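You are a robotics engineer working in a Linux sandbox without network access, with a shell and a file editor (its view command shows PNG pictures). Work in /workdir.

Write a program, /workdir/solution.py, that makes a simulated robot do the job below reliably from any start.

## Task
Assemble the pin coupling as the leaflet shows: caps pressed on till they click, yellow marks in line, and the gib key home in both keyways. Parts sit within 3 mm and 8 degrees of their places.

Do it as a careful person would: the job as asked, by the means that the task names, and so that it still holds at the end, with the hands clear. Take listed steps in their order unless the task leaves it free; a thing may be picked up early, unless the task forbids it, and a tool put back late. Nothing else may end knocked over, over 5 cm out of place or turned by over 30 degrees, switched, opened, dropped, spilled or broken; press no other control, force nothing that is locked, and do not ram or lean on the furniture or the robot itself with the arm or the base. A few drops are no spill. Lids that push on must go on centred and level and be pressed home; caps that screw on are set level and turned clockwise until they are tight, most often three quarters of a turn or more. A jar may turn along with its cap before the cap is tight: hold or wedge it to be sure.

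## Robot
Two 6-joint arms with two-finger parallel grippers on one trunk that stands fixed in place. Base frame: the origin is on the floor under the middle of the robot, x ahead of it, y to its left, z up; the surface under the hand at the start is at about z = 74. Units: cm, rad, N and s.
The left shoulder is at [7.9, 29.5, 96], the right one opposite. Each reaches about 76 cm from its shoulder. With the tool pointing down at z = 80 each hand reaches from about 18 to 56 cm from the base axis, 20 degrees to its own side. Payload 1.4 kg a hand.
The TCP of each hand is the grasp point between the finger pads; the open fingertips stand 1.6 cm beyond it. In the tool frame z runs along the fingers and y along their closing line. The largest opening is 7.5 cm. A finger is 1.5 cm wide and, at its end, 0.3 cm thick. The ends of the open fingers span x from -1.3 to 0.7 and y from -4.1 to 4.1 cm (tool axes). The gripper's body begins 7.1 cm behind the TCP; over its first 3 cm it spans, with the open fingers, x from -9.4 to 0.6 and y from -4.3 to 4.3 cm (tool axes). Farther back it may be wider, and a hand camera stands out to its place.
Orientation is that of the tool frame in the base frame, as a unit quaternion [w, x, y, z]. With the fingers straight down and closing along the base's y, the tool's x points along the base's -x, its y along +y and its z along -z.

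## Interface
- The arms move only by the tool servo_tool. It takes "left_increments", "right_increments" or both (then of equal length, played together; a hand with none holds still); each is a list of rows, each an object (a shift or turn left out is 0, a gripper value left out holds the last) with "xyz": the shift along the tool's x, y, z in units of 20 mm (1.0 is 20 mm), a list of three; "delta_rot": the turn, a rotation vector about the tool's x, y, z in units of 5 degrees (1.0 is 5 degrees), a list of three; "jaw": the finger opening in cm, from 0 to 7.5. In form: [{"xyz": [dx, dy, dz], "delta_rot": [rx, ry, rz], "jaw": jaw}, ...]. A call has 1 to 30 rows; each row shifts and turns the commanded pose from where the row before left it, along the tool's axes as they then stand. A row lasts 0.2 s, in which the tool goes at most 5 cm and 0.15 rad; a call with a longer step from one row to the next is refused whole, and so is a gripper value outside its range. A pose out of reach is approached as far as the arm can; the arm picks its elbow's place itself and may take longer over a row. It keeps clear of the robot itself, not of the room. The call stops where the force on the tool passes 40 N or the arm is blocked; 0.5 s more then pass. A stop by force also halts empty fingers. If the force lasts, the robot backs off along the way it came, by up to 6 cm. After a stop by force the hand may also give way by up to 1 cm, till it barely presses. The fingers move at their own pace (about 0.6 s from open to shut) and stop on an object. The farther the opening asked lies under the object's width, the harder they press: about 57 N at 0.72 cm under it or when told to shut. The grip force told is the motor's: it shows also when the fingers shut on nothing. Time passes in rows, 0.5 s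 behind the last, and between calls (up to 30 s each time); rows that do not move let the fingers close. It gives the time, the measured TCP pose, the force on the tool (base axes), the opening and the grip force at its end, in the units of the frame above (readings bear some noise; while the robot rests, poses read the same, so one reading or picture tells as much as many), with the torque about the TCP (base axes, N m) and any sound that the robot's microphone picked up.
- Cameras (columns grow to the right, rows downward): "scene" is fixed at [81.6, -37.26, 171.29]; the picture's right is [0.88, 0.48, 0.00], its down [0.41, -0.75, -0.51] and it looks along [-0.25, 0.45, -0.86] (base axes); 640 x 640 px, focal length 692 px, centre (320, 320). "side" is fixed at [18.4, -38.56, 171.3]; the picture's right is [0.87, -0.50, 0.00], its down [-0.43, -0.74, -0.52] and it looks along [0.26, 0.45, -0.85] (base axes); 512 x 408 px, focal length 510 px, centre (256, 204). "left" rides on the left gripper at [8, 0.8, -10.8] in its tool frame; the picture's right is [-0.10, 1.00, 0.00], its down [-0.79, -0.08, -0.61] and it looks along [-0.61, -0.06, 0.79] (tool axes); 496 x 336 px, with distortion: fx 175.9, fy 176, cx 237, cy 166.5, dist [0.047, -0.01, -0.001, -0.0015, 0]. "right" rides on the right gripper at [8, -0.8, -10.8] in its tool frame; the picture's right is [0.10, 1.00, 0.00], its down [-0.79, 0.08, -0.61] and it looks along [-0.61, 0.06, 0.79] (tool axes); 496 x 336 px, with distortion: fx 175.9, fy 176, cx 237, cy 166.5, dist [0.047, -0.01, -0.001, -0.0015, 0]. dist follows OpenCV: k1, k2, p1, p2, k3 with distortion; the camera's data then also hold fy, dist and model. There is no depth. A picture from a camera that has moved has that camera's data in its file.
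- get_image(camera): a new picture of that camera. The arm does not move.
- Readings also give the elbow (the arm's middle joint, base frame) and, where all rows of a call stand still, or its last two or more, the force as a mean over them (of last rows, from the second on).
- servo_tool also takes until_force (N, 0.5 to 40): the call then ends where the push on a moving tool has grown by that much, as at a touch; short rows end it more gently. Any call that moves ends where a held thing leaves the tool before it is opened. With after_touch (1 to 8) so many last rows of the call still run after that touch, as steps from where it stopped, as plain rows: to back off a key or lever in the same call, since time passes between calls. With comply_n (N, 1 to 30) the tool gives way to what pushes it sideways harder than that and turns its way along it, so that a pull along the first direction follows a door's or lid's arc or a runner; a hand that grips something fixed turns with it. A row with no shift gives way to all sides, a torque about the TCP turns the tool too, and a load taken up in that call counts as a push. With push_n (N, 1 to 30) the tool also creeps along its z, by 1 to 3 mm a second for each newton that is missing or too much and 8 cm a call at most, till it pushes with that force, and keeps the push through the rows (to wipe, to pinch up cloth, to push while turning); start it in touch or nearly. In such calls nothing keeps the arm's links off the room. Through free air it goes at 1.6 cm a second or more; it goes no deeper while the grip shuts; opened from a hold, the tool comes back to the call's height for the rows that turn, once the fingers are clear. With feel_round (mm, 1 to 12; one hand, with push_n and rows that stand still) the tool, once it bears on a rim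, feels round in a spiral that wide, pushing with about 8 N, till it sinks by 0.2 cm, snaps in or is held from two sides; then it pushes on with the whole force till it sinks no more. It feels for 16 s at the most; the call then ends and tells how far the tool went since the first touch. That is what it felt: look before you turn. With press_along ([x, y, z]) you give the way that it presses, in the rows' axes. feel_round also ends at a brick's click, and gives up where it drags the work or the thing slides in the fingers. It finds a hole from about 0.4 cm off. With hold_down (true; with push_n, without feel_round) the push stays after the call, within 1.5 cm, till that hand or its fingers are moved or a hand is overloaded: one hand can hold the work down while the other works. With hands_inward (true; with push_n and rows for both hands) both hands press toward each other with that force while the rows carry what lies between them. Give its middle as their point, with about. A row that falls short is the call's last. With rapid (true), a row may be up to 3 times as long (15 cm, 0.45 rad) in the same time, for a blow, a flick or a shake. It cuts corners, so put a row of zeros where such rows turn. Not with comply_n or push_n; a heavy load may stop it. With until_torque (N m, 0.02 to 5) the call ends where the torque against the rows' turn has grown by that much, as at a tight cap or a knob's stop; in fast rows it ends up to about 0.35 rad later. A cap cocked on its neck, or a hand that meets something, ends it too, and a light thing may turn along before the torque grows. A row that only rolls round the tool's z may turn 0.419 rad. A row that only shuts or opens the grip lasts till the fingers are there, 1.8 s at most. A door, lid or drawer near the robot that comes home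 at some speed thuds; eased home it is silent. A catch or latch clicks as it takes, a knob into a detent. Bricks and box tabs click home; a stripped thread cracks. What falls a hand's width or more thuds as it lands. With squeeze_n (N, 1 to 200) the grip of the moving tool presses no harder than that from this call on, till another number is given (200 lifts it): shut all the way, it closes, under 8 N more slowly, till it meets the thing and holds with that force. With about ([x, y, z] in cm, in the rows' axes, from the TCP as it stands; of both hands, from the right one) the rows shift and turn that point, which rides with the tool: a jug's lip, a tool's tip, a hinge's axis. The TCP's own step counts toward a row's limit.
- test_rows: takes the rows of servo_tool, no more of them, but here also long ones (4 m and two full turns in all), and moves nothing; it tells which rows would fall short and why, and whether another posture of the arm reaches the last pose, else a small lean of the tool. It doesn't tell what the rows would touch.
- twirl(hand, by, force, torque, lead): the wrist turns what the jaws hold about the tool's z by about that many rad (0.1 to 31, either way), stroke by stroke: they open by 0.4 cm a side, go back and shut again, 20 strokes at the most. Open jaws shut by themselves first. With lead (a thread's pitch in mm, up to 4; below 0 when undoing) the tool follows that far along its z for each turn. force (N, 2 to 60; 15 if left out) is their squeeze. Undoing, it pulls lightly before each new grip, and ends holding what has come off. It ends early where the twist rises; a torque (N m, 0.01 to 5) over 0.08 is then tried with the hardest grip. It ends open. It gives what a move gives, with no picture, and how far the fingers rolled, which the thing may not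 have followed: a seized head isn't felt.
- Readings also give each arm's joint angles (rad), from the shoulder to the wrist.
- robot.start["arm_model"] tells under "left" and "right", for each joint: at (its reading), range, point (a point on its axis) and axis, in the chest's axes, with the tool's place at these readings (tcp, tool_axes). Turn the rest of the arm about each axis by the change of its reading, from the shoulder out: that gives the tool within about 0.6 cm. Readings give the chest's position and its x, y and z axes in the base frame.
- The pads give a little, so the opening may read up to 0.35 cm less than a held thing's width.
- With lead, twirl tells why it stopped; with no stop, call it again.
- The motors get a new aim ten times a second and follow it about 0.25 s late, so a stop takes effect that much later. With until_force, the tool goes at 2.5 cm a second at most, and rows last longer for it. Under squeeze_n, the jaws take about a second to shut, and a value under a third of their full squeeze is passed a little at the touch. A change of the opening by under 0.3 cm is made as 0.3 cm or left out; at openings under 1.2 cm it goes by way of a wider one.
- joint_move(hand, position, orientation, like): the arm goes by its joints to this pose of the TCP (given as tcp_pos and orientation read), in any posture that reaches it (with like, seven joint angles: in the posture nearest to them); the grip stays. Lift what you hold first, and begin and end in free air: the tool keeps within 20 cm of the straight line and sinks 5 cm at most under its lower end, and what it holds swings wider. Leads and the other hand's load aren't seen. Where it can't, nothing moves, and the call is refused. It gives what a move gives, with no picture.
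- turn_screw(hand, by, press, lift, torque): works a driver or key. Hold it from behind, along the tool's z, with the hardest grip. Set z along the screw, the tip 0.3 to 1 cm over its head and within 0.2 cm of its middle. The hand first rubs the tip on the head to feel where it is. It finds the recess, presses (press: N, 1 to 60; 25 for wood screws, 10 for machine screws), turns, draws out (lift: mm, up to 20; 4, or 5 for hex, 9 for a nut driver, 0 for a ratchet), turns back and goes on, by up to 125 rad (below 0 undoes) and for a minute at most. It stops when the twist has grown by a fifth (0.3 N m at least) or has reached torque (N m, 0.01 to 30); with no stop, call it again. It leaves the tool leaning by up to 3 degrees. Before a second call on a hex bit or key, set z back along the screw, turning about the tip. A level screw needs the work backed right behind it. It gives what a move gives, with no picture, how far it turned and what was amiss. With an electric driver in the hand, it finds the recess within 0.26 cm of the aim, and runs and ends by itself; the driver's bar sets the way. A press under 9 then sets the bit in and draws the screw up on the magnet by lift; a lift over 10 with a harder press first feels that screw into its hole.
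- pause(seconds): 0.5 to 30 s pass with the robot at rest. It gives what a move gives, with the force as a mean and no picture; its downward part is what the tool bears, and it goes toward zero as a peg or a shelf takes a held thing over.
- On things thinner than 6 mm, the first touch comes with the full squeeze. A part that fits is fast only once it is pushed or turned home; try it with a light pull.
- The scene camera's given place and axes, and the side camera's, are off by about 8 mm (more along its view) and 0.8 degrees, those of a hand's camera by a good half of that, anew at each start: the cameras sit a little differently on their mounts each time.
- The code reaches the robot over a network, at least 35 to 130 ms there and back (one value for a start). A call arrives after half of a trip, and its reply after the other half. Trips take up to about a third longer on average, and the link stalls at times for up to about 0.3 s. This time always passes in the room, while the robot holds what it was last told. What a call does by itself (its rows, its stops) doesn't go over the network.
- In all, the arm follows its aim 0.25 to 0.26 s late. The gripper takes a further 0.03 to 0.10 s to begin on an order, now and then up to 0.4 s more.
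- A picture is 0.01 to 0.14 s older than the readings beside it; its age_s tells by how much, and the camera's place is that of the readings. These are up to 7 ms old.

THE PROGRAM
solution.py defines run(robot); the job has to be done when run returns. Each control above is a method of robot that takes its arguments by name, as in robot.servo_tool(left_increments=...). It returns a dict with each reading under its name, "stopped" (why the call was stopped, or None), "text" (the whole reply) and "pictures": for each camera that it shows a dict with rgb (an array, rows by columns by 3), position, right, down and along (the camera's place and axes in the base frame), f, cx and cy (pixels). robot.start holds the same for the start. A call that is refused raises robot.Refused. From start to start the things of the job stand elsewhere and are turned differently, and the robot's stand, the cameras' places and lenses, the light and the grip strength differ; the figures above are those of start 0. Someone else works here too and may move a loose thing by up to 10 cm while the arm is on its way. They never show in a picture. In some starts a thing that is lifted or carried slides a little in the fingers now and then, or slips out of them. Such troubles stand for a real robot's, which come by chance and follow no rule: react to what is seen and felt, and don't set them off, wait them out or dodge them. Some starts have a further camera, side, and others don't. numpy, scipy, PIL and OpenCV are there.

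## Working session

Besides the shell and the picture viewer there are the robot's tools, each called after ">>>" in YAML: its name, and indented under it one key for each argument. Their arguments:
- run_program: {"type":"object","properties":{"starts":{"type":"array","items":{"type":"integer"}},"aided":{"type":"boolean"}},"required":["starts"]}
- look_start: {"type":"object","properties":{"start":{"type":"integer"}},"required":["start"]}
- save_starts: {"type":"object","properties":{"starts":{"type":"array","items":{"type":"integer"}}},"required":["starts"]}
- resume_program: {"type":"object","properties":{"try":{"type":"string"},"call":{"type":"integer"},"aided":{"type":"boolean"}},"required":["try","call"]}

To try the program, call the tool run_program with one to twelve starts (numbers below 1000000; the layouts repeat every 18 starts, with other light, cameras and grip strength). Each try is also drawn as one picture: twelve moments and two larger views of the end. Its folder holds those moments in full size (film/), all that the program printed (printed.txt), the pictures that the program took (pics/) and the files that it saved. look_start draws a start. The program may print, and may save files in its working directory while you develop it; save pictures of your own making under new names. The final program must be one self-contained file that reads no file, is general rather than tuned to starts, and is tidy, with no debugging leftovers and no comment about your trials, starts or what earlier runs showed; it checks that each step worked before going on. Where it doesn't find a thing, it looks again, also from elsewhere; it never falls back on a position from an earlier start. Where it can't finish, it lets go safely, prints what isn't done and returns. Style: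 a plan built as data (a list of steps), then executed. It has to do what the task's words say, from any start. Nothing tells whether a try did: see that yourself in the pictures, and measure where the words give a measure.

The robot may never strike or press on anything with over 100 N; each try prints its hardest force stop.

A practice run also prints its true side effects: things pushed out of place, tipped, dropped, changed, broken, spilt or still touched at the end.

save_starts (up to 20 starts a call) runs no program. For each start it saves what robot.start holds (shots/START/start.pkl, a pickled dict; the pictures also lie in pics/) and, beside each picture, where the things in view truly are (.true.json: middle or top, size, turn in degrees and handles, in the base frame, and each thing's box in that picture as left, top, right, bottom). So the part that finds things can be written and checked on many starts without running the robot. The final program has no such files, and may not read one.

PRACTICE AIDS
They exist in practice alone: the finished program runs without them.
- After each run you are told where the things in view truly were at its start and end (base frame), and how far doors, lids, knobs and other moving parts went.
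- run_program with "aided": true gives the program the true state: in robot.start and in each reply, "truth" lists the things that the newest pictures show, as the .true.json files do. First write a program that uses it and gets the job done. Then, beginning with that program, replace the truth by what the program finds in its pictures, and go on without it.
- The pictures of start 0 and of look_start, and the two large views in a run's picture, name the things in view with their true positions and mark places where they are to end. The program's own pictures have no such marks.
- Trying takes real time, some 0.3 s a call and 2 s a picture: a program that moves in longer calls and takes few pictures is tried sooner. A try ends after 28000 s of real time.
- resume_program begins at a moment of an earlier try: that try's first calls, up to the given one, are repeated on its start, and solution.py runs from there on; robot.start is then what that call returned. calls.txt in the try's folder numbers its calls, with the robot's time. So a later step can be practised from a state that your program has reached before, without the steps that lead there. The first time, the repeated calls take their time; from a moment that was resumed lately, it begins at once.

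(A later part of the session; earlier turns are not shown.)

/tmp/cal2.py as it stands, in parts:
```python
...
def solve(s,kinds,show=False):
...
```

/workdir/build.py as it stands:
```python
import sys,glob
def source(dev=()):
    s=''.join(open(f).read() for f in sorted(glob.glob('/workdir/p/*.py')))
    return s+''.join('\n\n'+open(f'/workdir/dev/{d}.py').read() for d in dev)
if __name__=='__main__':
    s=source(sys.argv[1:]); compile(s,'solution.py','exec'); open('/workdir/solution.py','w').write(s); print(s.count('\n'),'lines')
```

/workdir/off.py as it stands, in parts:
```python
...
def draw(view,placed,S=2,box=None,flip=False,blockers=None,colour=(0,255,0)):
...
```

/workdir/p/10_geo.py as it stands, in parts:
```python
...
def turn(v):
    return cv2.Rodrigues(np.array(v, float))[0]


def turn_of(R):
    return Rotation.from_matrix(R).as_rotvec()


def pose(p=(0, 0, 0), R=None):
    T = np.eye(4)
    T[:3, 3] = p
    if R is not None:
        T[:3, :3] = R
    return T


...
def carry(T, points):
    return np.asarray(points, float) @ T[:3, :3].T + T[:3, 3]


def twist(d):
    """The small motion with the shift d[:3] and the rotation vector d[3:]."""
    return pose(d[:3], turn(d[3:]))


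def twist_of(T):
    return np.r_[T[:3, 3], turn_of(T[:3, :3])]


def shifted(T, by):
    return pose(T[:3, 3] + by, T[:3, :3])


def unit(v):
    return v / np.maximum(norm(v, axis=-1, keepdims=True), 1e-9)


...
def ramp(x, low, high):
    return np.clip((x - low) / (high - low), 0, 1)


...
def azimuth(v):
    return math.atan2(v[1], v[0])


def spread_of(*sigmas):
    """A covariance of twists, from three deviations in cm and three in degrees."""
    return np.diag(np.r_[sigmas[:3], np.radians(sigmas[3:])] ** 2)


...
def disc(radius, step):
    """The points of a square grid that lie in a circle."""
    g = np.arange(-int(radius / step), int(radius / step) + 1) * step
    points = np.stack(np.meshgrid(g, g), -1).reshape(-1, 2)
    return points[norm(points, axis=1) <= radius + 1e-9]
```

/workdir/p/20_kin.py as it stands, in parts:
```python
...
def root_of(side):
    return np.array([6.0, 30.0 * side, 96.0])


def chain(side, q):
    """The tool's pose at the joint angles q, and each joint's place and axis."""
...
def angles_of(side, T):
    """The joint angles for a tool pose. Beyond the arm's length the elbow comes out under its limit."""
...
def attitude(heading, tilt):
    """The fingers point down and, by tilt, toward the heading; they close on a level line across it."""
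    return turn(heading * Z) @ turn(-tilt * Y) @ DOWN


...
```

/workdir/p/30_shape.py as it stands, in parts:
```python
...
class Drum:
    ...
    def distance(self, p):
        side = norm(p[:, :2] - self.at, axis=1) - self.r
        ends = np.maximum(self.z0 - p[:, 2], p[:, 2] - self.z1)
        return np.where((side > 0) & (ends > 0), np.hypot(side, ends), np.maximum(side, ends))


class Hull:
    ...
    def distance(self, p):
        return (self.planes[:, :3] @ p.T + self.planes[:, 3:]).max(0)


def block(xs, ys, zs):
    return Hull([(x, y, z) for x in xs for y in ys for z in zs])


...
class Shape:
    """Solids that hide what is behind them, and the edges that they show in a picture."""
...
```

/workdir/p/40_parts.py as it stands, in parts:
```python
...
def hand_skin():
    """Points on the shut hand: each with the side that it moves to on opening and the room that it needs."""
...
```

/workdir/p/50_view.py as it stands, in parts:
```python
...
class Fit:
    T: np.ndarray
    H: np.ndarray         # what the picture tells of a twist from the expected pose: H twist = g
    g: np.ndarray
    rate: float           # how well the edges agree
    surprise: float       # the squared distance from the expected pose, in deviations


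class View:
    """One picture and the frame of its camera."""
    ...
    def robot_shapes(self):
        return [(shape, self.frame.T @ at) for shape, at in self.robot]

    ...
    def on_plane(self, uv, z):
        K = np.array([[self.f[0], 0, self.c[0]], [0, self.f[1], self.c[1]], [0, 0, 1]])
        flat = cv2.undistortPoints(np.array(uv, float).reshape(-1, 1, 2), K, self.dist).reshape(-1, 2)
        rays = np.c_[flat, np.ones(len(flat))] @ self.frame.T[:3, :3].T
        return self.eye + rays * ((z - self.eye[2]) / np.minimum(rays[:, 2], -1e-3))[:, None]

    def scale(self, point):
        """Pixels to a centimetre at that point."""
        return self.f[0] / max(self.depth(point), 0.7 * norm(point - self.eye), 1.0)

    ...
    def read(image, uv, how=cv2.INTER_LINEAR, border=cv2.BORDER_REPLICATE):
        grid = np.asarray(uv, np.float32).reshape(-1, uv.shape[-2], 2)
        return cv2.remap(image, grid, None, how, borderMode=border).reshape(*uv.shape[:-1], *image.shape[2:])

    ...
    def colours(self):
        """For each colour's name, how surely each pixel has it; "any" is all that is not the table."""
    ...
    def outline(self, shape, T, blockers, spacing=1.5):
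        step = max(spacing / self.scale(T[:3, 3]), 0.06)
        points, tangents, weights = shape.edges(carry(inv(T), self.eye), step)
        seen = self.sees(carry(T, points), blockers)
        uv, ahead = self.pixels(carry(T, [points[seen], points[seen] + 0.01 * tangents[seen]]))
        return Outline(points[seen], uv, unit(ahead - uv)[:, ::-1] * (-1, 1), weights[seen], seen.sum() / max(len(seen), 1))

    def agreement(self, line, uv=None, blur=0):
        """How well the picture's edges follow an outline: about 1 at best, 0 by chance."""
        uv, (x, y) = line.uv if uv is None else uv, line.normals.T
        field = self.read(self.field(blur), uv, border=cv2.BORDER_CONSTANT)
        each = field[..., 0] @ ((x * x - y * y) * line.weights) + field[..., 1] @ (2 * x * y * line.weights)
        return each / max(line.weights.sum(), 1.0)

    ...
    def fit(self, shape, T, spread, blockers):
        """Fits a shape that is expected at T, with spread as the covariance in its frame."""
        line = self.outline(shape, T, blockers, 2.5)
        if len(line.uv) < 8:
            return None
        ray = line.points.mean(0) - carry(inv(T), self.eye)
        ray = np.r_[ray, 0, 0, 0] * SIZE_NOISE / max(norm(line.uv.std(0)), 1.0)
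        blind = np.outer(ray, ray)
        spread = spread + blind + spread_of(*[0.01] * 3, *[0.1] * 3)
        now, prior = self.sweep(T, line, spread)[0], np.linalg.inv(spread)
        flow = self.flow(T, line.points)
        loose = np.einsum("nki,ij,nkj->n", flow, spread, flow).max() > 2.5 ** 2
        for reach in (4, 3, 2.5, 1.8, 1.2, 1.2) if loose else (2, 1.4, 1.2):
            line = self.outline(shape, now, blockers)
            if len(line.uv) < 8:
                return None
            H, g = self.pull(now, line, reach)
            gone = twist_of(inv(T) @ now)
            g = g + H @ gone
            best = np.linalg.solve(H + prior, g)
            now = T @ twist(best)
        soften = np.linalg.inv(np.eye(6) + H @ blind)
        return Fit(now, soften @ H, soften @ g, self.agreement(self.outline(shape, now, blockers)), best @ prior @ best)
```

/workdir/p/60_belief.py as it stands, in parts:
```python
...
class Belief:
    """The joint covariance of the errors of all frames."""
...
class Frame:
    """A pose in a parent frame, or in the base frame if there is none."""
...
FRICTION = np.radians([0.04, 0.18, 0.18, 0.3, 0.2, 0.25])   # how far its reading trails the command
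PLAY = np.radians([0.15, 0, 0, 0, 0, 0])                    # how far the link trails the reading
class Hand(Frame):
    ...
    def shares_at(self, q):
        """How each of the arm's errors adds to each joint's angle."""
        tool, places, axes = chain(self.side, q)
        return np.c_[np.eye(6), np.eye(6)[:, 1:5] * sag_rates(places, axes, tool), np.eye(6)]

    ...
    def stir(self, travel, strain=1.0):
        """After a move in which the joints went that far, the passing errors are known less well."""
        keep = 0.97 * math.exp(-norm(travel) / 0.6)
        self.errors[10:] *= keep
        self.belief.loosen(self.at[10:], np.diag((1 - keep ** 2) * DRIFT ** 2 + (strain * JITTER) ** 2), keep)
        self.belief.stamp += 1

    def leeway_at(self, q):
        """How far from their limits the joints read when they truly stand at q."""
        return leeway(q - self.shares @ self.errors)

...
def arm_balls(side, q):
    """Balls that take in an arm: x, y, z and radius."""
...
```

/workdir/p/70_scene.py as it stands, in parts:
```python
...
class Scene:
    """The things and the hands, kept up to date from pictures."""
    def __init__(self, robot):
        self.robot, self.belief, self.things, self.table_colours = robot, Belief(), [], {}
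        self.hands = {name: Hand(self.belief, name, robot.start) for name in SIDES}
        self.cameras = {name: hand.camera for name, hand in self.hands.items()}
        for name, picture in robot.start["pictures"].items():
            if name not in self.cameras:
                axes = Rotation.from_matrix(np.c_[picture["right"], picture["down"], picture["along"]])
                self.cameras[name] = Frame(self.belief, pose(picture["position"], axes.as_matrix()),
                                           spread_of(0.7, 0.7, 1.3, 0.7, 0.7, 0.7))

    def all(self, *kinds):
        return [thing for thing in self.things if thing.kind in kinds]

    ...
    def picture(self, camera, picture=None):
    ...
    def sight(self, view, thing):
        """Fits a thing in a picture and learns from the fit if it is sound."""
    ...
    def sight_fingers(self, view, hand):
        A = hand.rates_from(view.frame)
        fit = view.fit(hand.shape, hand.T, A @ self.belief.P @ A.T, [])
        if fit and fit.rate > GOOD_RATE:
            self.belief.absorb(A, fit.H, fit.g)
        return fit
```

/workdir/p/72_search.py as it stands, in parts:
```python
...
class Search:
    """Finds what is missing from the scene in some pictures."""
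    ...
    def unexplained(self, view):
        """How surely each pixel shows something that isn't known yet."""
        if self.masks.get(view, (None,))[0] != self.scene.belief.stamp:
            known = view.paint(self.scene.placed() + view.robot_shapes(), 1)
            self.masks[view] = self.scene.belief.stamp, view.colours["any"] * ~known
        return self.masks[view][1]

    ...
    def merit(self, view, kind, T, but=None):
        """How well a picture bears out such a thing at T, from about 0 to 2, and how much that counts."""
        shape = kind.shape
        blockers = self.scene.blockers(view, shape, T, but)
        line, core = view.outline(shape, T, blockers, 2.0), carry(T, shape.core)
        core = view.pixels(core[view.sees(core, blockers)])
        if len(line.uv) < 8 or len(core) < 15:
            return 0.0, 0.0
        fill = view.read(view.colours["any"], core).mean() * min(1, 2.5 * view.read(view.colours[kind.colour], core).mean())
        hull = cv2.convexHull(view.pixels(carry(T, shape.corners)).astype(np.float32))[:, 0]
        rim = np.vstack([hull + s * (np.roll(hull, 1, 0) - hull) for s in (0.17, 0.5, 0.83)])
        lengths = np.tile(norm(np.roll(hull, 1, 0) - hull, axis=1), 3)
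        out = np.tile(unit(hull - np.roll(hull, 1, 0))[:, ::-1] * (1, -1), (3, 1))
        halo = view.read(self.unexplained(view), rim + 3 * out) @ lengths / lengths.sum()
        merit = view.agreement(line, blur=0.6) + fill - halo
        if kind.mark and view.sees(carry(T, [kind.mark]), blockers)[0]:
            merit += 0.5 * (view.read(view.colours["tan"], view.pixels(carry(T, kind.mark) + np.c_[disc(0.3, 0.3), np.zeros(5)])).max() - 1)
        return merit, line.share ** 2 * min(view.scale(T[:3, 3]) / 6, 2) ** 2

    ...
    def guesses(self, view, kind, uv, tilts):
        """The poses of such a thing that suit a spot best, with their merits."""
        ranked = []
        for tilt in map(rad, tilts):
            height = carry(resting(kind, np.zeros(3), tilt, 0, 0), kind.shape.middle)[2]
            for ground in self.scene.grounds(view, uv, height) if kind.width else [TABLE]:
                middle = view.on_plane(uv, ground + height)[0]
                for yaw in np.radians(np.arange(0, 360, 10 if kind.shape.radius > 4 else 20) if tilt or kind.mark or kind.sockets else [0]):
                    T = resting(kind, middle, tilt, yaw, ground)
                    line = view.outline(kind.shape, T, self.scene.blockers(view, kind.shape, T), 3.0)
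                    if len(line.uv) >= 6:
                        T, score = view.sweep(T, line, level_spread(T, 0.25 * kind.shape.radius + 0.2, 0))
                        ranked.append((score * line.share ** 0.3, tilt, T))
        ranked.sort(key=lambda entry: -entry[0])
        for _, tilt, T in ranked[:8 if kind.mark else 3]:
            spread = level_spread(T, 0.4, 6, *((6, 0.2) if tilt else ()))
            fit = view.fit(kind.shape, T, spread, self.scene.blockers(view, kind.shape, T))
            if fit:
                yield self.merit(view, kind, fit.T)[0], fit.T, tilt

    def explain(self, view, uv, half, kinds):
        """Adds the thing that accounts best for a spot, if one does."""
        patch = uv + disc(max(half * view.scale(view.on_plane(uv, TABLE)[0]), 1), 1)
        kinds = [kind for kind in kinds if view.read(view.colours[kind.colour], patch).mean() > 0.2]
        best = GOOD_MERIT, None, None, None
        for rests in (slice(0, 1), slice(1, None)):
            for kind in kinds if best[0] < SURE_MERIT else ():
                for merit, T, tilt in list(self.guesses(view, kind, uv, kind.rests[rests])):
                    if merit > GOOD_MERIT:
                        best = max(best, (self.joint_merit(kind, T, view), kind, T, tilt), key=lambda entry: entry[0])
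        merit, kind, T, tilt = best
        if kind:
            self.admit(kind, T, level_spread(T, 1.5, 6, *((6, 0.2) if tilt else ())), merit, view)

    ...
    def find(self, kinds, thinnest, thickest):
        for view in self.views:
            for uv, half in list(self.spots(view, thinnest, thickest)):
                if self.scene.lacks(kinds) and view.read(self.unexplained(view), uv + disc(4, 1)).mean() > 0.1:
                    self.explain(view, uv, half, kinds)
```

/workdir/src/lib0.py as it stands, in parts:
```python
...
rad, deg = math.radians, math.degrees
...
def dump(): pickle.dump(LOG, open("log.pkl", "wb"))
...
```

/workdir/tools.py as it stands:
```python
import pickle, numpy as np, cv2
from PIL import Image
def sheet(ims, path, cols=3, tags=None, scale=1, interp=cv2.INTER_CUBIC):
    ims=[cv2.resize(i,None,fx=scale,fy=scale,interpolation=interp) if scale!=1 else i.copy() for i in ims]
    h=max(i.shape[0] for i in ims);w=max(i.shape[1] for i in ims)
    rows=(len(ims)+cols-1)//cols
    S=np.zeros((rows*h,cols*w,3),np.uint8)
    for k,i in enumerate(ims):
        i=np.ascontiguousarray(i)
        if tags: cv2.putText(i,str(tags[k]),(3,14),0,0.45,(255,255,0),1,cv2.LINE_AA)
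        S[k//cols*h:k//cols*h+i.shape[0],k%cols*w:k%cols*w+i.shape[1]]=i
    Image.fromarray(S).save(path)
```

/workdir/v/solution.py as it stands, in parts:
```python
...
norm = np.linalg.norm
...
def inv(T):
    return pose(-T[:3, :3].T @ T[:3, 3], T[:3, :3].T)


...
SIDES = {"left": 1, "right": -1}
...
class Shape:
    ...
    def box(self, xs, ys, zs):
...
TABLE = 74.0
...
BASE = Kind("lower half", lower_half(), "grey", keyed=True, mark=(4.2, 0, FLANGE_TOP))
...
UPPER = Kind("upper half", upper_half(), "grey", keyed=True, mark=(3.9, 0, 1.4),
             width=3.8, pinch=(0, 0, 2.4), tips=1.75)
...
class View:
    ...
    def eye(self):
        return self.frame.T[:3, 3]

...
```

```bash
cd /workdir; python3 - <<'E'
s=open('p/50_view.py').read()
s=s.replace('''    T: np.ndarray
    H: np''','''    T: np.ndarray
    seen: np.ndarray      # the pose that suits the picture best, though it may be off along the line of sight
    H: np''')
s=s.replace('''        spread = spread + blind + spread_of(*[0.01] * 3, *[0.1] * 3)
''','''        expected, spread = spread, spread + blind + spread_of(*[0.01] * 3, *[0.1] * 3)
''')
s=s.replace('''        return Fit(now, soften @ H, soften @ g, self.agreement(self.outline(shape, now, blockers)), best @ prior @ best)''','''        return Fit(T @ twist(expected @ prior @ best), now, soften @ H, soften @ g,
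                   self.agreement(self.outline(shape, now, blockers)), best @ prior @ best)''')
open('p/50_view.py','w').write(s)
s=open('p/72_search.py').read()
s=s.replace("yield self.merit(view, kind, fit.T)[0], fit.T, tilt","yield self.merit(view, kind, fit.seen)[0], fit.T, tilt")
s=s.replace('''        fill = view.read(view.colours["any"], core).mean() * min(1, 2.5 * view.read(view.colours[kind.colour], core).mean())
''','''        fill = (ramp(view.read(view.colours["any"], core).mean(), 0.1, 0.7)
                * ramp(view.read(view.colours[kind.colour], core).mean(), 0.05, 0.35))
''')
s=s.replace("view.robot_shapes(), 1)","view.robot_shapes(), 2)")
s=s.replace('''                for merit, T, tilt in list(self.guesses(view, kind, uv, kind.rests[rests])):
                    if merit > GOOD_MERIT:
''','''                guesses = list(self.guesses(view, kind, uv, kind.rests[rests]))
                for merit, T, tilt in guesses:
                    if merit > max(GOOD_MERIT, max(guess[0] for guess in guesses) - 0.2):
''')
s=s.replace("patch = uv + disc(max(half * view.scale(view.on_plane(uv, TABLE)[0]), 1), 1)","patch = uv + disc(math.ceil(half * view.scale(view.on_plane(uv, TABLE)[0])), 1)")
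s=s.replace("view.read(view.colours[kind.colour], patch).mean() > 0.2]","view.read(view.colours[kind.colour], patch).mean() > 0.25]")
open('p/72_search.py','w').write(s)
E
(python3 t5.py 0 1 2 3 4 5 6 7 8 > v/o1 & python3 t5.py 9 10 11 12 13 14 15 16 17 > v/o2; wait; cat v/o1 v/o2)
```

```text
0 [2.82 3.07 2.95] [51.27  9.17] 180 worst 0.35 lack {'washer': 4, 'gib key': 1, 'leaflet': 1} [] low [('pin', 1.23)]
1 [2.45 3.69 5.66] [51.66  3.28] 179 worst 0.41 lack {'washer': 4, 'gib key': 1, 'leaflet': 1} ['miss pin [59.39  0.86 74.8 ] tilt 104'] low [('key rack', 1.05), ('pin', 1.12), ('pin', 1.05), ('pin', 1.22)]
2 [2.12 5.77 7.23] [45.59 -6.21] 180 worst 0.38 lack {'washer': 4, 'gib key': 1, 'leaflet': 1} [] low [('shaft', 1.11)]
3 [4.31 2.94 2.55] [ 51.08 -11.46] -180 worst 0.25 lack {'washer': 4, 'gib key': 1, 'leaflet': 1} [] low []
4 [4.13 2.91 3.19] [ 50.99 -11.91] -180 worst 0.92 lack {'washer': 4, 'gib key': 1, 'leaflet': 1} ['tilt pin 100 vs 75'] low [('shaft', 1.08), ('pin', 1.02)]
5 [4.86 3.35 8.08] [41.06 -5.29] -180 worst 0.25 lack {'washer': 4, 'gib key': 1, 'leaflet': 1} ['miss shaft [49.45  0.26 77.1 ] tilt 0'] low [('pin', 1.16), ('shaft', 1.22)]
6 [3.11 7.63 2.69] [56.48 -1.19] 180 worst 0.34 lack {'washer': 4, 'gib key': 1, 'leaflet': 1} ['miss pin [70.28 10.55 76.2 ] tilt 0'] low [('shaft', 1.13)]
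7 [2.8  5.08 4.79] [ 50.29 -10.95] 180 worst 0.62 lack {'washer': 4, 'gib key': 1, 'leaflet': 1} ['tilt centring piece 37 vs 0'] low [('pin', 1.3), ('pin', 1.3), ('pin', 1.11)]
8 [2.12 3.3  9.57] [ 40.49 -16.39] 180 worst 0.32 lack {'pin': 1, 'washer': 4, 'gib key': 1, 'leaflet': 1} ['miss pin [ 43.83 -21.42  77.  ] tilt 0'] low [('pin', 1.29)]
9 [3.73 4.15 3.33] [50.93  4.34] -180 worst 0.36 lack {'washer': 4, 'gib key': 1, 'leaflet': 1} [] low []
10 [3.04 4.   4.17] [50.78 -1.18] -180 worst 0.39 lack {'washer': 4, 'gib key': 1, 'leaflet': 1} ['tilt centring piece 0 vs 43', 'miss shaft [52.76 32.25 77.1 ] tilt 0'] low []
11 [3.04 3.32 3.74] [46.65 -5.98] -179 worst 0.31 lack {'washer': 4, 'gib key': 1, 'leaflet': 1} [] low []
12 [3.78 3.29 3.09] [50.68  4.93] 180 worst 0.34 lack {'washer': 4, 'gib key': 1, 'leaflet': 1} ['tilt centring piece 0 vs 43'] low [('pin', 1.23)]
13 [2.5  4.43 3.2 ] [51.72 -0.68] 180 worst 0.33 lack {'washer': 4, 'gib key': 1, 'leaflet': 1} ['miss shaft [50.69 45.56 77.1 ] tilt 0'] low [('pin', 1.28)]
14 [2.62 3.31 4.06] [51.55 -5.79] -180 worst 0.42 lack {'washer': 4, 'gib key': 1, 'leaflet': 1} [] low [('pin', 1.27), ('pin', 1.28)]
15 [3.5  3.14 5.09] [51.   -0.96] 180 worst 0.29 lack {'washer': 4, 'gib key': 1, 'leaflet': 1} [] low []
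16 [2.9  4.52 3.84] [46.25  3.9 ] -180 worst 0.34 lack {'washer': 4, 'gib key': 1, 'leaflet': 1} ['miss shaft [57.31 44.79 77.1 ] tilt 0'] low [('pin', 1.26)]
17 [2.66 4.06 4.43] [50.76 -6.31] -180 worst 0.35 lack {'washer': 4, 'gib key': 1, 'leaflet': 1} [] low [('shaft', 1.08)]
```

```bash
cd /workdir; cat > t6.py <<'E'
exec(open('/workdir/off.py').read())
def V(st,c='scene'):
    p=pickle.load(open(f'/workdir/shots/{st}/start.pkl','rb'))['pictures'][c]
    return View(p,Frame(Belief(),pose(p['position'],np.c_[p['right'],p['down'],p['along']]),np.eye(6)))
def tri(obs):
    A=np.zeros((3,3));b=np.zeros(3)
    for v,uv in obs:
        d=unit(v.on_plane(uv,0)[0]-v.eye); M=np.eye(3)-np.outer(d,d); A+=M; b+=M@v.eye
    return np.linalg.solve(A,b)
print(tri([(V(4),(406.7,53.3)),(V(0),(211,69)),(V(9),((657-499)/.715,(555-458)/.715))]))
sh=Shape().box((-8,12),(-42,42),(82,89))
sheet([draw(V(s,c),[(sh,pose())],640) for s,c in ((4,'scene'),(8,'scene'),(9,'scene'),(2,'scene'),(12,'scene'),(5,'side'))],'v/a.png',3)
E
python3 t6.py
```

```text
[ 9.77 49.59 78.93]
```

View /workdir/v/a.png

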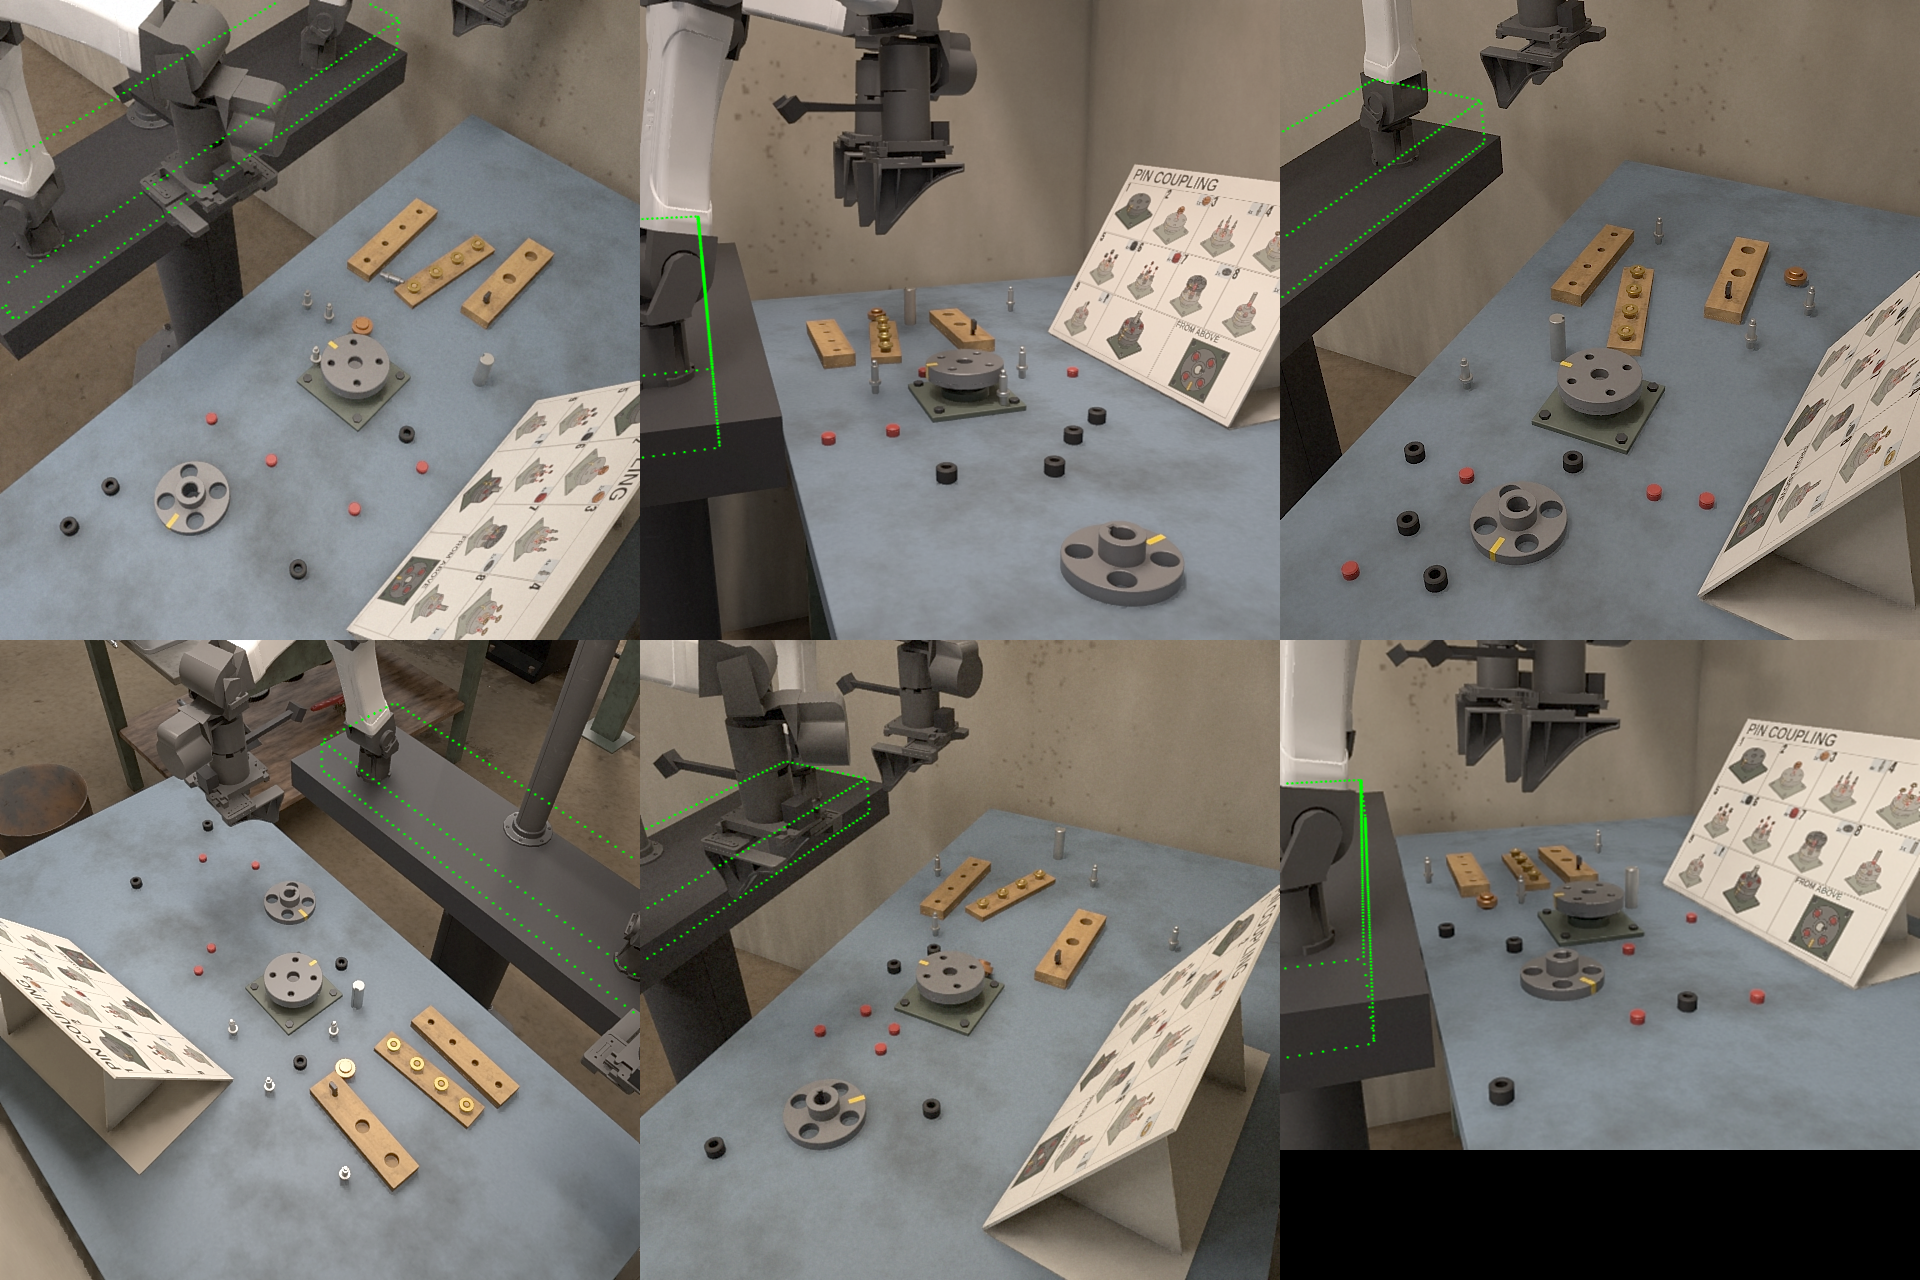

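```bash
cd /workdir; cat > p/74_room.py <<'E'


# ---------------------------------------------------------------- room to move in

STAND = Shape(block((-20, 16.5), (-44, 44), (0, 86)), block((-20, 11), (-36, 36), (0, 130)))
ARM_GAP = 2.5       # between the balls of the two arms
TRAVEL_GAP = 1.5    # round a travelling hand


class Room:
    """What the hands have to keep clear of, as it stands now."""

    def __init__(self, scene, but=None):
        placed = [(STAND, pose())] + [(thing.kind.shape, thing.T) for thing in scene.things
                                      if thing is not but and thing.state != "held"]
        self.shapes = [(shape, inv(T)) for shape, T in placed]
        self.middles = np.array([carry(T, shape.middle) for shape, T in placed])
        self.radii = np.array([shape.radius for shape, _ in placed])
        self.right_end, self.left_end = scene.ends

    def gap(self, points, need):
        """The least room to spare, up to 3 cm, round points that each need some."""
        _, y, z = points.T
        gap = min(3.0, (np.minimum(z - TABLE, np.minimum(self.left_end - y, y - self.right_end)) - need).min())
        near = cdist(self.middles, points) < self.radii[:, None] + need + gap
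        for i in np.flatnonzero(near.any(1)):
            shape, back = self.shapes[i]
            gap = min(gap, (shape.distance(carry(back, points[near[i]])) - (need + 0 * y)[near[i]]).min())
        return gap

    def hand_gap(self, T, width):
        return self.gap(carry(T, hand_points(width)), hand_skin()[:, 4])


def hand_points(width):
    return hand_skin()[:, :3] + np.outer(hand_skin()[:, 3] * width / 2, Y)


def balls_gap(a, b):
    return (cdist(a[:, :3], b[:, :3]) - a[:, 3:] - b[:, 3]).min()


def straight(side, start, end, step=0.5):
    """The joint angles along a straight move."""
    shift, spin = end[:3, 3] - start[:3, 3], turn_of(start[:3, :3].T @ end[:3, :3])
    n = max(1, math.ceil(norm(shift) / step), math.ceil(norm(spin) / 0.1))
    return [angles_of(side, pose(start[:3, 3] + s * shift, start[:3, :3] @ turn(s * spin))) for s in np.arange(1, n + 1) / n]


def raised(hand, T, height):
    """A pose lifted to at least that height, and drawn toward the shoulder as far as it then has to be."""
    inward = unit((root_of(hand.side) - T[:3, 3]) * (1, 1, 0))
    for back in (0, 1, 2, 4, 7, 11, -3, -6):
        lifted = shifted(T, max(0, height - T[2, 3]) * Z + back * inward)
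        if hand.leeway_at(angles_of(hand.side, lifted)) > 0.02:
            return lifted
    return T


def paced(side, corners):
    """A way through joint angles, its corners rounded and cut into rows that start and end gently."""
    for _ in range(2):
        corners = [corners[0]] + [a + s * (b - a) for a, b in zip(corners, corners[1:]) for s in (0.25, 0.75)] + [corners[-1]]
    poses = [chain(side, q)[0] for q in corners]
    steps = [twist_of(inv(a) @ b) for a, b in zip(poses, poses[1:])]
    gone = np.cumsum([0] + [max(norm(d[:3]) / 3.6, norm(d[3:]) / 0.12) + 1e-6 for d in steps])
    pace = np.cumsum([0.5] + [1] * max(0, math.ceil(gone[-1] - 1.4)) + [0.6, 0.3])
    return list(np.array([np.interp(pace * gone[-1] / pace[-1], gone, q) for q in np.transpose(corners)]).T)


def find_way(room, hand, other, goal, width):
    """Rows of joint angles that take a hand to a pose clear of everything, or None."""
    balls = arm_balls(other.side, other.true_q)

    def gap_at(q):
        T = chain(hand.side, q)[0]
        gap = min(room.hand_gap(T, width), balls_gap(arm_balls(hand.side, q), balls) - ARM_GAP + TRAVEL_GAP)
        if hand.held:
            gap = min(gap, room.gap(carry(T @ hand.held.local, hand.held.kind.shape.skin), 0.0))
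        return gap, T[:3, 3]

    start, end = hand.true_q, angles_of(hand.side, goal)
    ends = [gap_at(start), gap_at(end)]

    def is_clear(q):
        gap, p = gap_at(q)
        return gap > min([TRAVEL_GAP] + [room_there - 0.1 + 0.15 * norm(p - there) for room_there, there in ends])

    top, drawn_in = max(hand.T[2, 3], goal[2, 3]), angles_of(hand.side, park_of(hand.side))
    for height, by_park in [(h, False) for h in (0, top + 2, top + 5, top + 9, top + 14)] + [(top + 5, True), (top + 12, True)]:
        vias = [angles_of(hand.side, raised(hand, T, height)) for T in (hand.T, goal)]
        corners = [start, vias[0]] + [drawn_in] * by_park + [vias[1], end]
        way = paced(hand.side, [q for a, b in zip(corners, corners[1:]) for q in np.linspace(a, b, 4)[:-1]] + [end])
        if all(is_clear(q) for a, b in zip([start] + way, way) for q in ((a + b) / 2, b)):
            return way
    return None


def park_of(side):
    return pose((33, 33 * side, 99), attitude(0, rad(10)))


def looking_at(hand, point, bearing, dip, distance, tilt=None, aside=0.0):
    """The tool's pose whose camera sees a point along that bearing and dip, clear of the fingers."""
    R = attitude(bearing + aside, rad(72) - dip if tilt is None else tilt)
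    eye = point - distance * (turn(bearing * Z) @ turn(dip * Y))[:, 0]
    return pose(eye - R @ hand.camera.local[:3, 3], R)
E
cat > p/80_motion.py <<'E'


# ---------------------------------------------------------------- moving

class Trouble(Exception):
    """A step didn't go as it should."""


class Motion:
    """Moves the hands to true poses, making up for the arms' errors, friction and play."""

    def __init__(self, robot, scene):
        self.robot, self.scene, self.reply = robot, scene, robot.start

    def other(self, hand):
        return next(other for other in self.scene.hands.values() if other is not hand)

    def play(self, hand, way, jaw=None, pushing=False, **options):
        """Takes a hand through true joint angles. Returns whether it got through unstopped."""
        for at in range(0, len(way), 30):
            if not self.play_rows(hand, way[at:at + 30], jaw, pushing, options):
                return False
        return True

    def play_rows(self, hand, way, jaw, pushing, options):
        rows, q, aim, lead, play, before = [], hand.true_q, hand.aim, hand.lead, hand.play, hand.q
        strain = (hand.aim - hand.lead - hand.q) * pushing
        for target in way:
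            lead = np.clip(lead + 8 * (target - q), -FRICTION, FRICTION)
            last_play, play = play, np.clip(play + 8 * (target - q), -PLAY, PLAY)
            last_reading, reading = q - hand.shares @ hand.errors + last_play, hand.reading_for(target) + play
            step = twist_of(inv(chain(hand.side, aim)[0]) @ chain(hand.side, reading + lead + strain)[0])
            rows.append({"xyz": (step[:3] / 2).tolist(), "delta_rot": (np.degrees(step[3:]) / 5).tolist()})
            q, aim = target, reading + lead + strain
        if jaw is not None:
            rows[0]["jaw"] = jaw
        self.take(self.robot.servo_tool(**{hand.name + "_increments": rows}, **options))
        through = not self.reply["stopped"] and norm(hand.q - aim) < 0.1
        hand.lead, hand.aim = lead, aim
        hand.play = np.clip(last_play + hand.q - (last_reading if through and len(way) > 1 else before), -PLAY, PLAY)
        if not through or not pushing:
            hand.aim = aim + (hand.q + lead - aim) * (0.75 if through and norm(hand.q - before) < 0.03 else 1)
        hand.stir(hand.q - before)
        return through

    def take(self, reply):
        self.reply = reply
        for hand in self.scene.hands.values():
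            hand.read(reply)

    def jaw(self, hand, width, **options):
        self.take(self.robot.servo_tool(**{hand.name + "_increments": [{"jaw": float(np.clip(width, 0, 7.5))}]}, **options))

    def line(self, hand, T, step=1.0, **options):
        way = straight(hand.side, hand.T, T, step)
        if min(hand.leeway_at(q) for q in way) < -0.01:
            raise Trouble("out of reach")
        return self.play(hand, way, **options)

    def settle(self, hand, T, within=0.05):
        """Goes to a pose close by, in as many small moves as it takes."""
        for _ in range(4):
            off = twist_of(inv(hand.T) @ T)
            if norm(off[:3]) < within and norm(off[3:]) < 0.2 * within:
                break
            self.line(hand, T)

    def travel(self, hand, T, jaw=None):
        """Goes to a pose by a clear way; the other hand makes room if it has to."""
        other = self.other(hand)
        for _ in range(3):
            way = find_way(Room(self.scene), hand, other, T, max(hand.width, jaw or 0))
            if way and self.play(hand, way, jaw) and norm(hand.T[:3, 3] - T[:3, 3]) < 1.5:
                return
            if norm(other.T[:3, 3] - park_of(other.side)[:3, 3]) > 3:
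                self.play(other, find_way(Room(self.scene), other, hand, park_of(other.side), other.width) or [])
        raise Trouble(f"no way for the {hand.name} hand")
E
python3 - <<'E'
s=open('/workdir/p/60_belief.py').read()
s=s.replace('''    def leeway_at(self, q):''','''    def reading_for(self, q):
        """What the joints read, but for their play, when they truly stand at q."""
        return q - self.shares_at(q - self.shares @ self.errors) @ self.errors

    def leeway_at(self, q):''')
open('/workdir/p/60_belief.py','w').write(s)
s=open('/workdir/p/70_scene.py').read()
s=s.replace('''        self.hands = {name''','''        self.ends = (-56.0, 56.0)     # how far the table is known to go to the right and to the left
        self.hands = {name''',1)
open('/workdir/p/70_scene.py','w').write(s)
E
cat > dev/rec.py <<'E'
import pickle, time, traceback
np.set_printoptions(precision=2, suppress=True, linewidth=200)
class Recorder:
    def __init__(s, robot):
        s.robot, s.Refused, s.start, s.f = robot, robot.Refused, robot.start, open("rec.pkl", "wb")
        s.n = 0
        s.put("start", {}, robot.start)
    def put(s, name, kw, r):
        r = dict(r)
        if r.get("pictures"):
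            r["pictures"] = {c: {**p, "rgb": cv2.imencode(".png", p["rgb"], [cv2.IMWRITE_PNG_COMPRESSION, 1])[1]} for c, p in r["pictures"].items()}
        pickle.dump((name, kw, r), s.f); s.f.flush()
    def __getattr__(s, name):
        def call(**kw):
            s.n += 1
            try:
                r = getattr(s.robot, name)(**kw)
            except s.Refused as e:
                s.put(name, kw, {"refused": str(e)}); raise
            s.put(name, kw, r)
            return r
        return call
E
cat > dev/survey.py <<'E'
def run(robot):
    robot = Recorder(robot)
    S = Scene(robot); M = Motion(robot, S)
    views = [S.picture(c, robot.start["pictures"][c]) for c in ("scene", "side", "left", "right") if c in robot.start["pictures"]]
    Search(S, views).find([BASE, UPPER], 2, 9)
    base = S.all(BASE)[0]
    for hand in S.hands.values():
        M.travel(hand, park_of(hand.side))
    for hand in S.hands.values():
        for dx, dy in ((0, 0), (-10, 20), (10, 18), (8, 40), (-8, 40)):
            p = np.array([base.T[0, 3] + dx, base.T[1, 3] + dy * hand.side, TABLE + 2])
            b = azimuth(p - root_of(hand.side))
            for dip, dist in ((50, 27), (42, 30), (60, 25), (35, 34), (70, 24)):
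                T = looking_at(hand, p, b, rad(dip), dist)
                if hand.leeway_at(angles_of(hand.side, T)) > 0.1 and Room(S).hand_gap(T, 7.5) > 2 and T[2, 3] > 87:
                    t0 = M.reply["clock"] if "clock" in M.reply else 0
                    M.travel(hand, T)
                    e = twist_of(inv(T) @ hand.T)
                    v = S.picture(hand.name); S.sight_fingers(v, hand); f = S.sight(v, base)
                    print(hand.name, dx, dy, dip, round(M.reply["clock"] - t0, 1), e[:3], bool(f), file=open("log.txt", "a"))
                    break
        M.travel(hand, park_of(hand.side))
    for c in ("scene", "side"):
        if c in S.cameras: S.picture(c)
E
cat >> off.py <<'E'
def load(path):
    out=[]
    with open(path+'/rec.pkl','rb') as f:
        while True:
            try: name,kw,r=pickle.load(f)
            except (EOFError,pickle.UnpicklingError): return out
            out.append((name,kw,r))
def unpack(r):
    r=dict(r)
    if r.get('pictures'): r['pictures']={c:{**p,'rgb':cv2.imdecode(p['rgb'],cv2.IMREAD_COLOR)} for c,p in r['pictures'].items()}
    return r
class Fake:
    "kinematic stand-in: rows are followed exactly; pictures are the start's"
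    class Refused(Exception): pass
    def __init__(s,start):
        s.start=start; s.r={k:v for k,v in start.items() if k!='pictures'}; s.T={}
        for n in SIDES:
            w,x,y,z=start[n+'_orientation']; s.T[n]=pose(start[n+'_tcp_pos'],Rotation.from_quat([x,y,z,w]).as_matrix())
    def get_image(s,camera): return {'pictures':{camera:s.start['pictures'][camera]}}
    def servo_tool(s,**kw):
        for n in SIDES:
            for row in kw.get(n+'_increments',[]):
                d=np.r_[np.array(row.get('xyz',[0,0,0]))*2,np.radians(np.array(row.get('delta_rot',[0,0,0]))*5)]
                assert norm(d[:3])<5 and norm(d[3:])<.15,d
                s.T[n]=s.T[n]@twist(d); s.r['clock']+=.2
                if 'jaw' in row: s.r[n+'_grip_width']=row['jaw']
            x,y,z,w=Rotation.from_matrix(s.T[n][:3,:3]).as_quat(); s.r[n+'_orientation']=[w,x,y,z]; s.r[n+'_tcp_pos']=s.T[n][:3,3].tolist()
        s.r['clock']+=.5
        return dict(s.r)
E
cat > t7.py <<'E'
exec(open('/workdir/off.py').read())
import os; os.chdir('/tmp')
exec(open('/workdir/dev/rec.py').read()); exec(open('/workdir/dev/survey.py').read())
Scene.sight_fingers=lambda *a:None
for st in (4,6):
    open('log.txt','w'); t=time.time()
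    f=Fake(pickle.load(open(f'/workdir/shots/{st}/start.pkl','rb')))
    run(f); print(open('log.txt').read(),time.time()-t,f.r['clock'])
print(len(hand_skin()))
E
python3 t7.py
```

```text
left 0 0 42 3.3 [ 0.13 -0.08  0.16] False
left -10 20 50 1.9 [ 0.04  0.05 -0.16] False
left 10 18 50 2.1 [0.16 0.11 0.14] False
left 8 40 50 2.1 [-0.06 -0.19 -0.01] True
left -8 40 50 1.9 [-0.02  0.1  -0.04] False
right 0 0 50 2.3 [-0.1  -0.08  0.17] False
right -10 20 50 2.1 [ 0.01 -0.14 -0.11] False
right 10 18 50 2.1 [0.19 0.19 0.15] False
right 8 40 35 2.1 [-0.07 -0.1  -0.11] False
right -8 40 42 1.5 [ 0.22  0.01 -0.05] False
 2.9645769596099854 27.999999999999954
left 0 0 50 3.1 [ 0.37 -0.16  0.4 ] False
left -10 20 50 2.1 [-0.02  0.18 -0.17] False
left 10 18 42 1.9 [ 0.19 -0.12  0.15] False
left 8 40 50 2.1 [ 0.1   0.03 -0.  ] False
left -8 40 50 1.9 [-0.14  0.11  0.  ] False
right 0 0 50 3.1 [0.11 0.03 0.22] False
right -10 20 50 2.1 [-0.01 -0.18 -0.17] False
right 10 18 42 1.9 [0.19 0.14 0.15] False
right 8 40 50 2.1 [ 0.1  -0.06 -0.03] False
right -8 40 50 1.9 [-0.15 -0.04 -0.  ] False
 2.1978280544281006 29.19999999999995
1774
```

```bash
cd /workdir; python3 build.py rec survey
```

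```text
1387 lines
```

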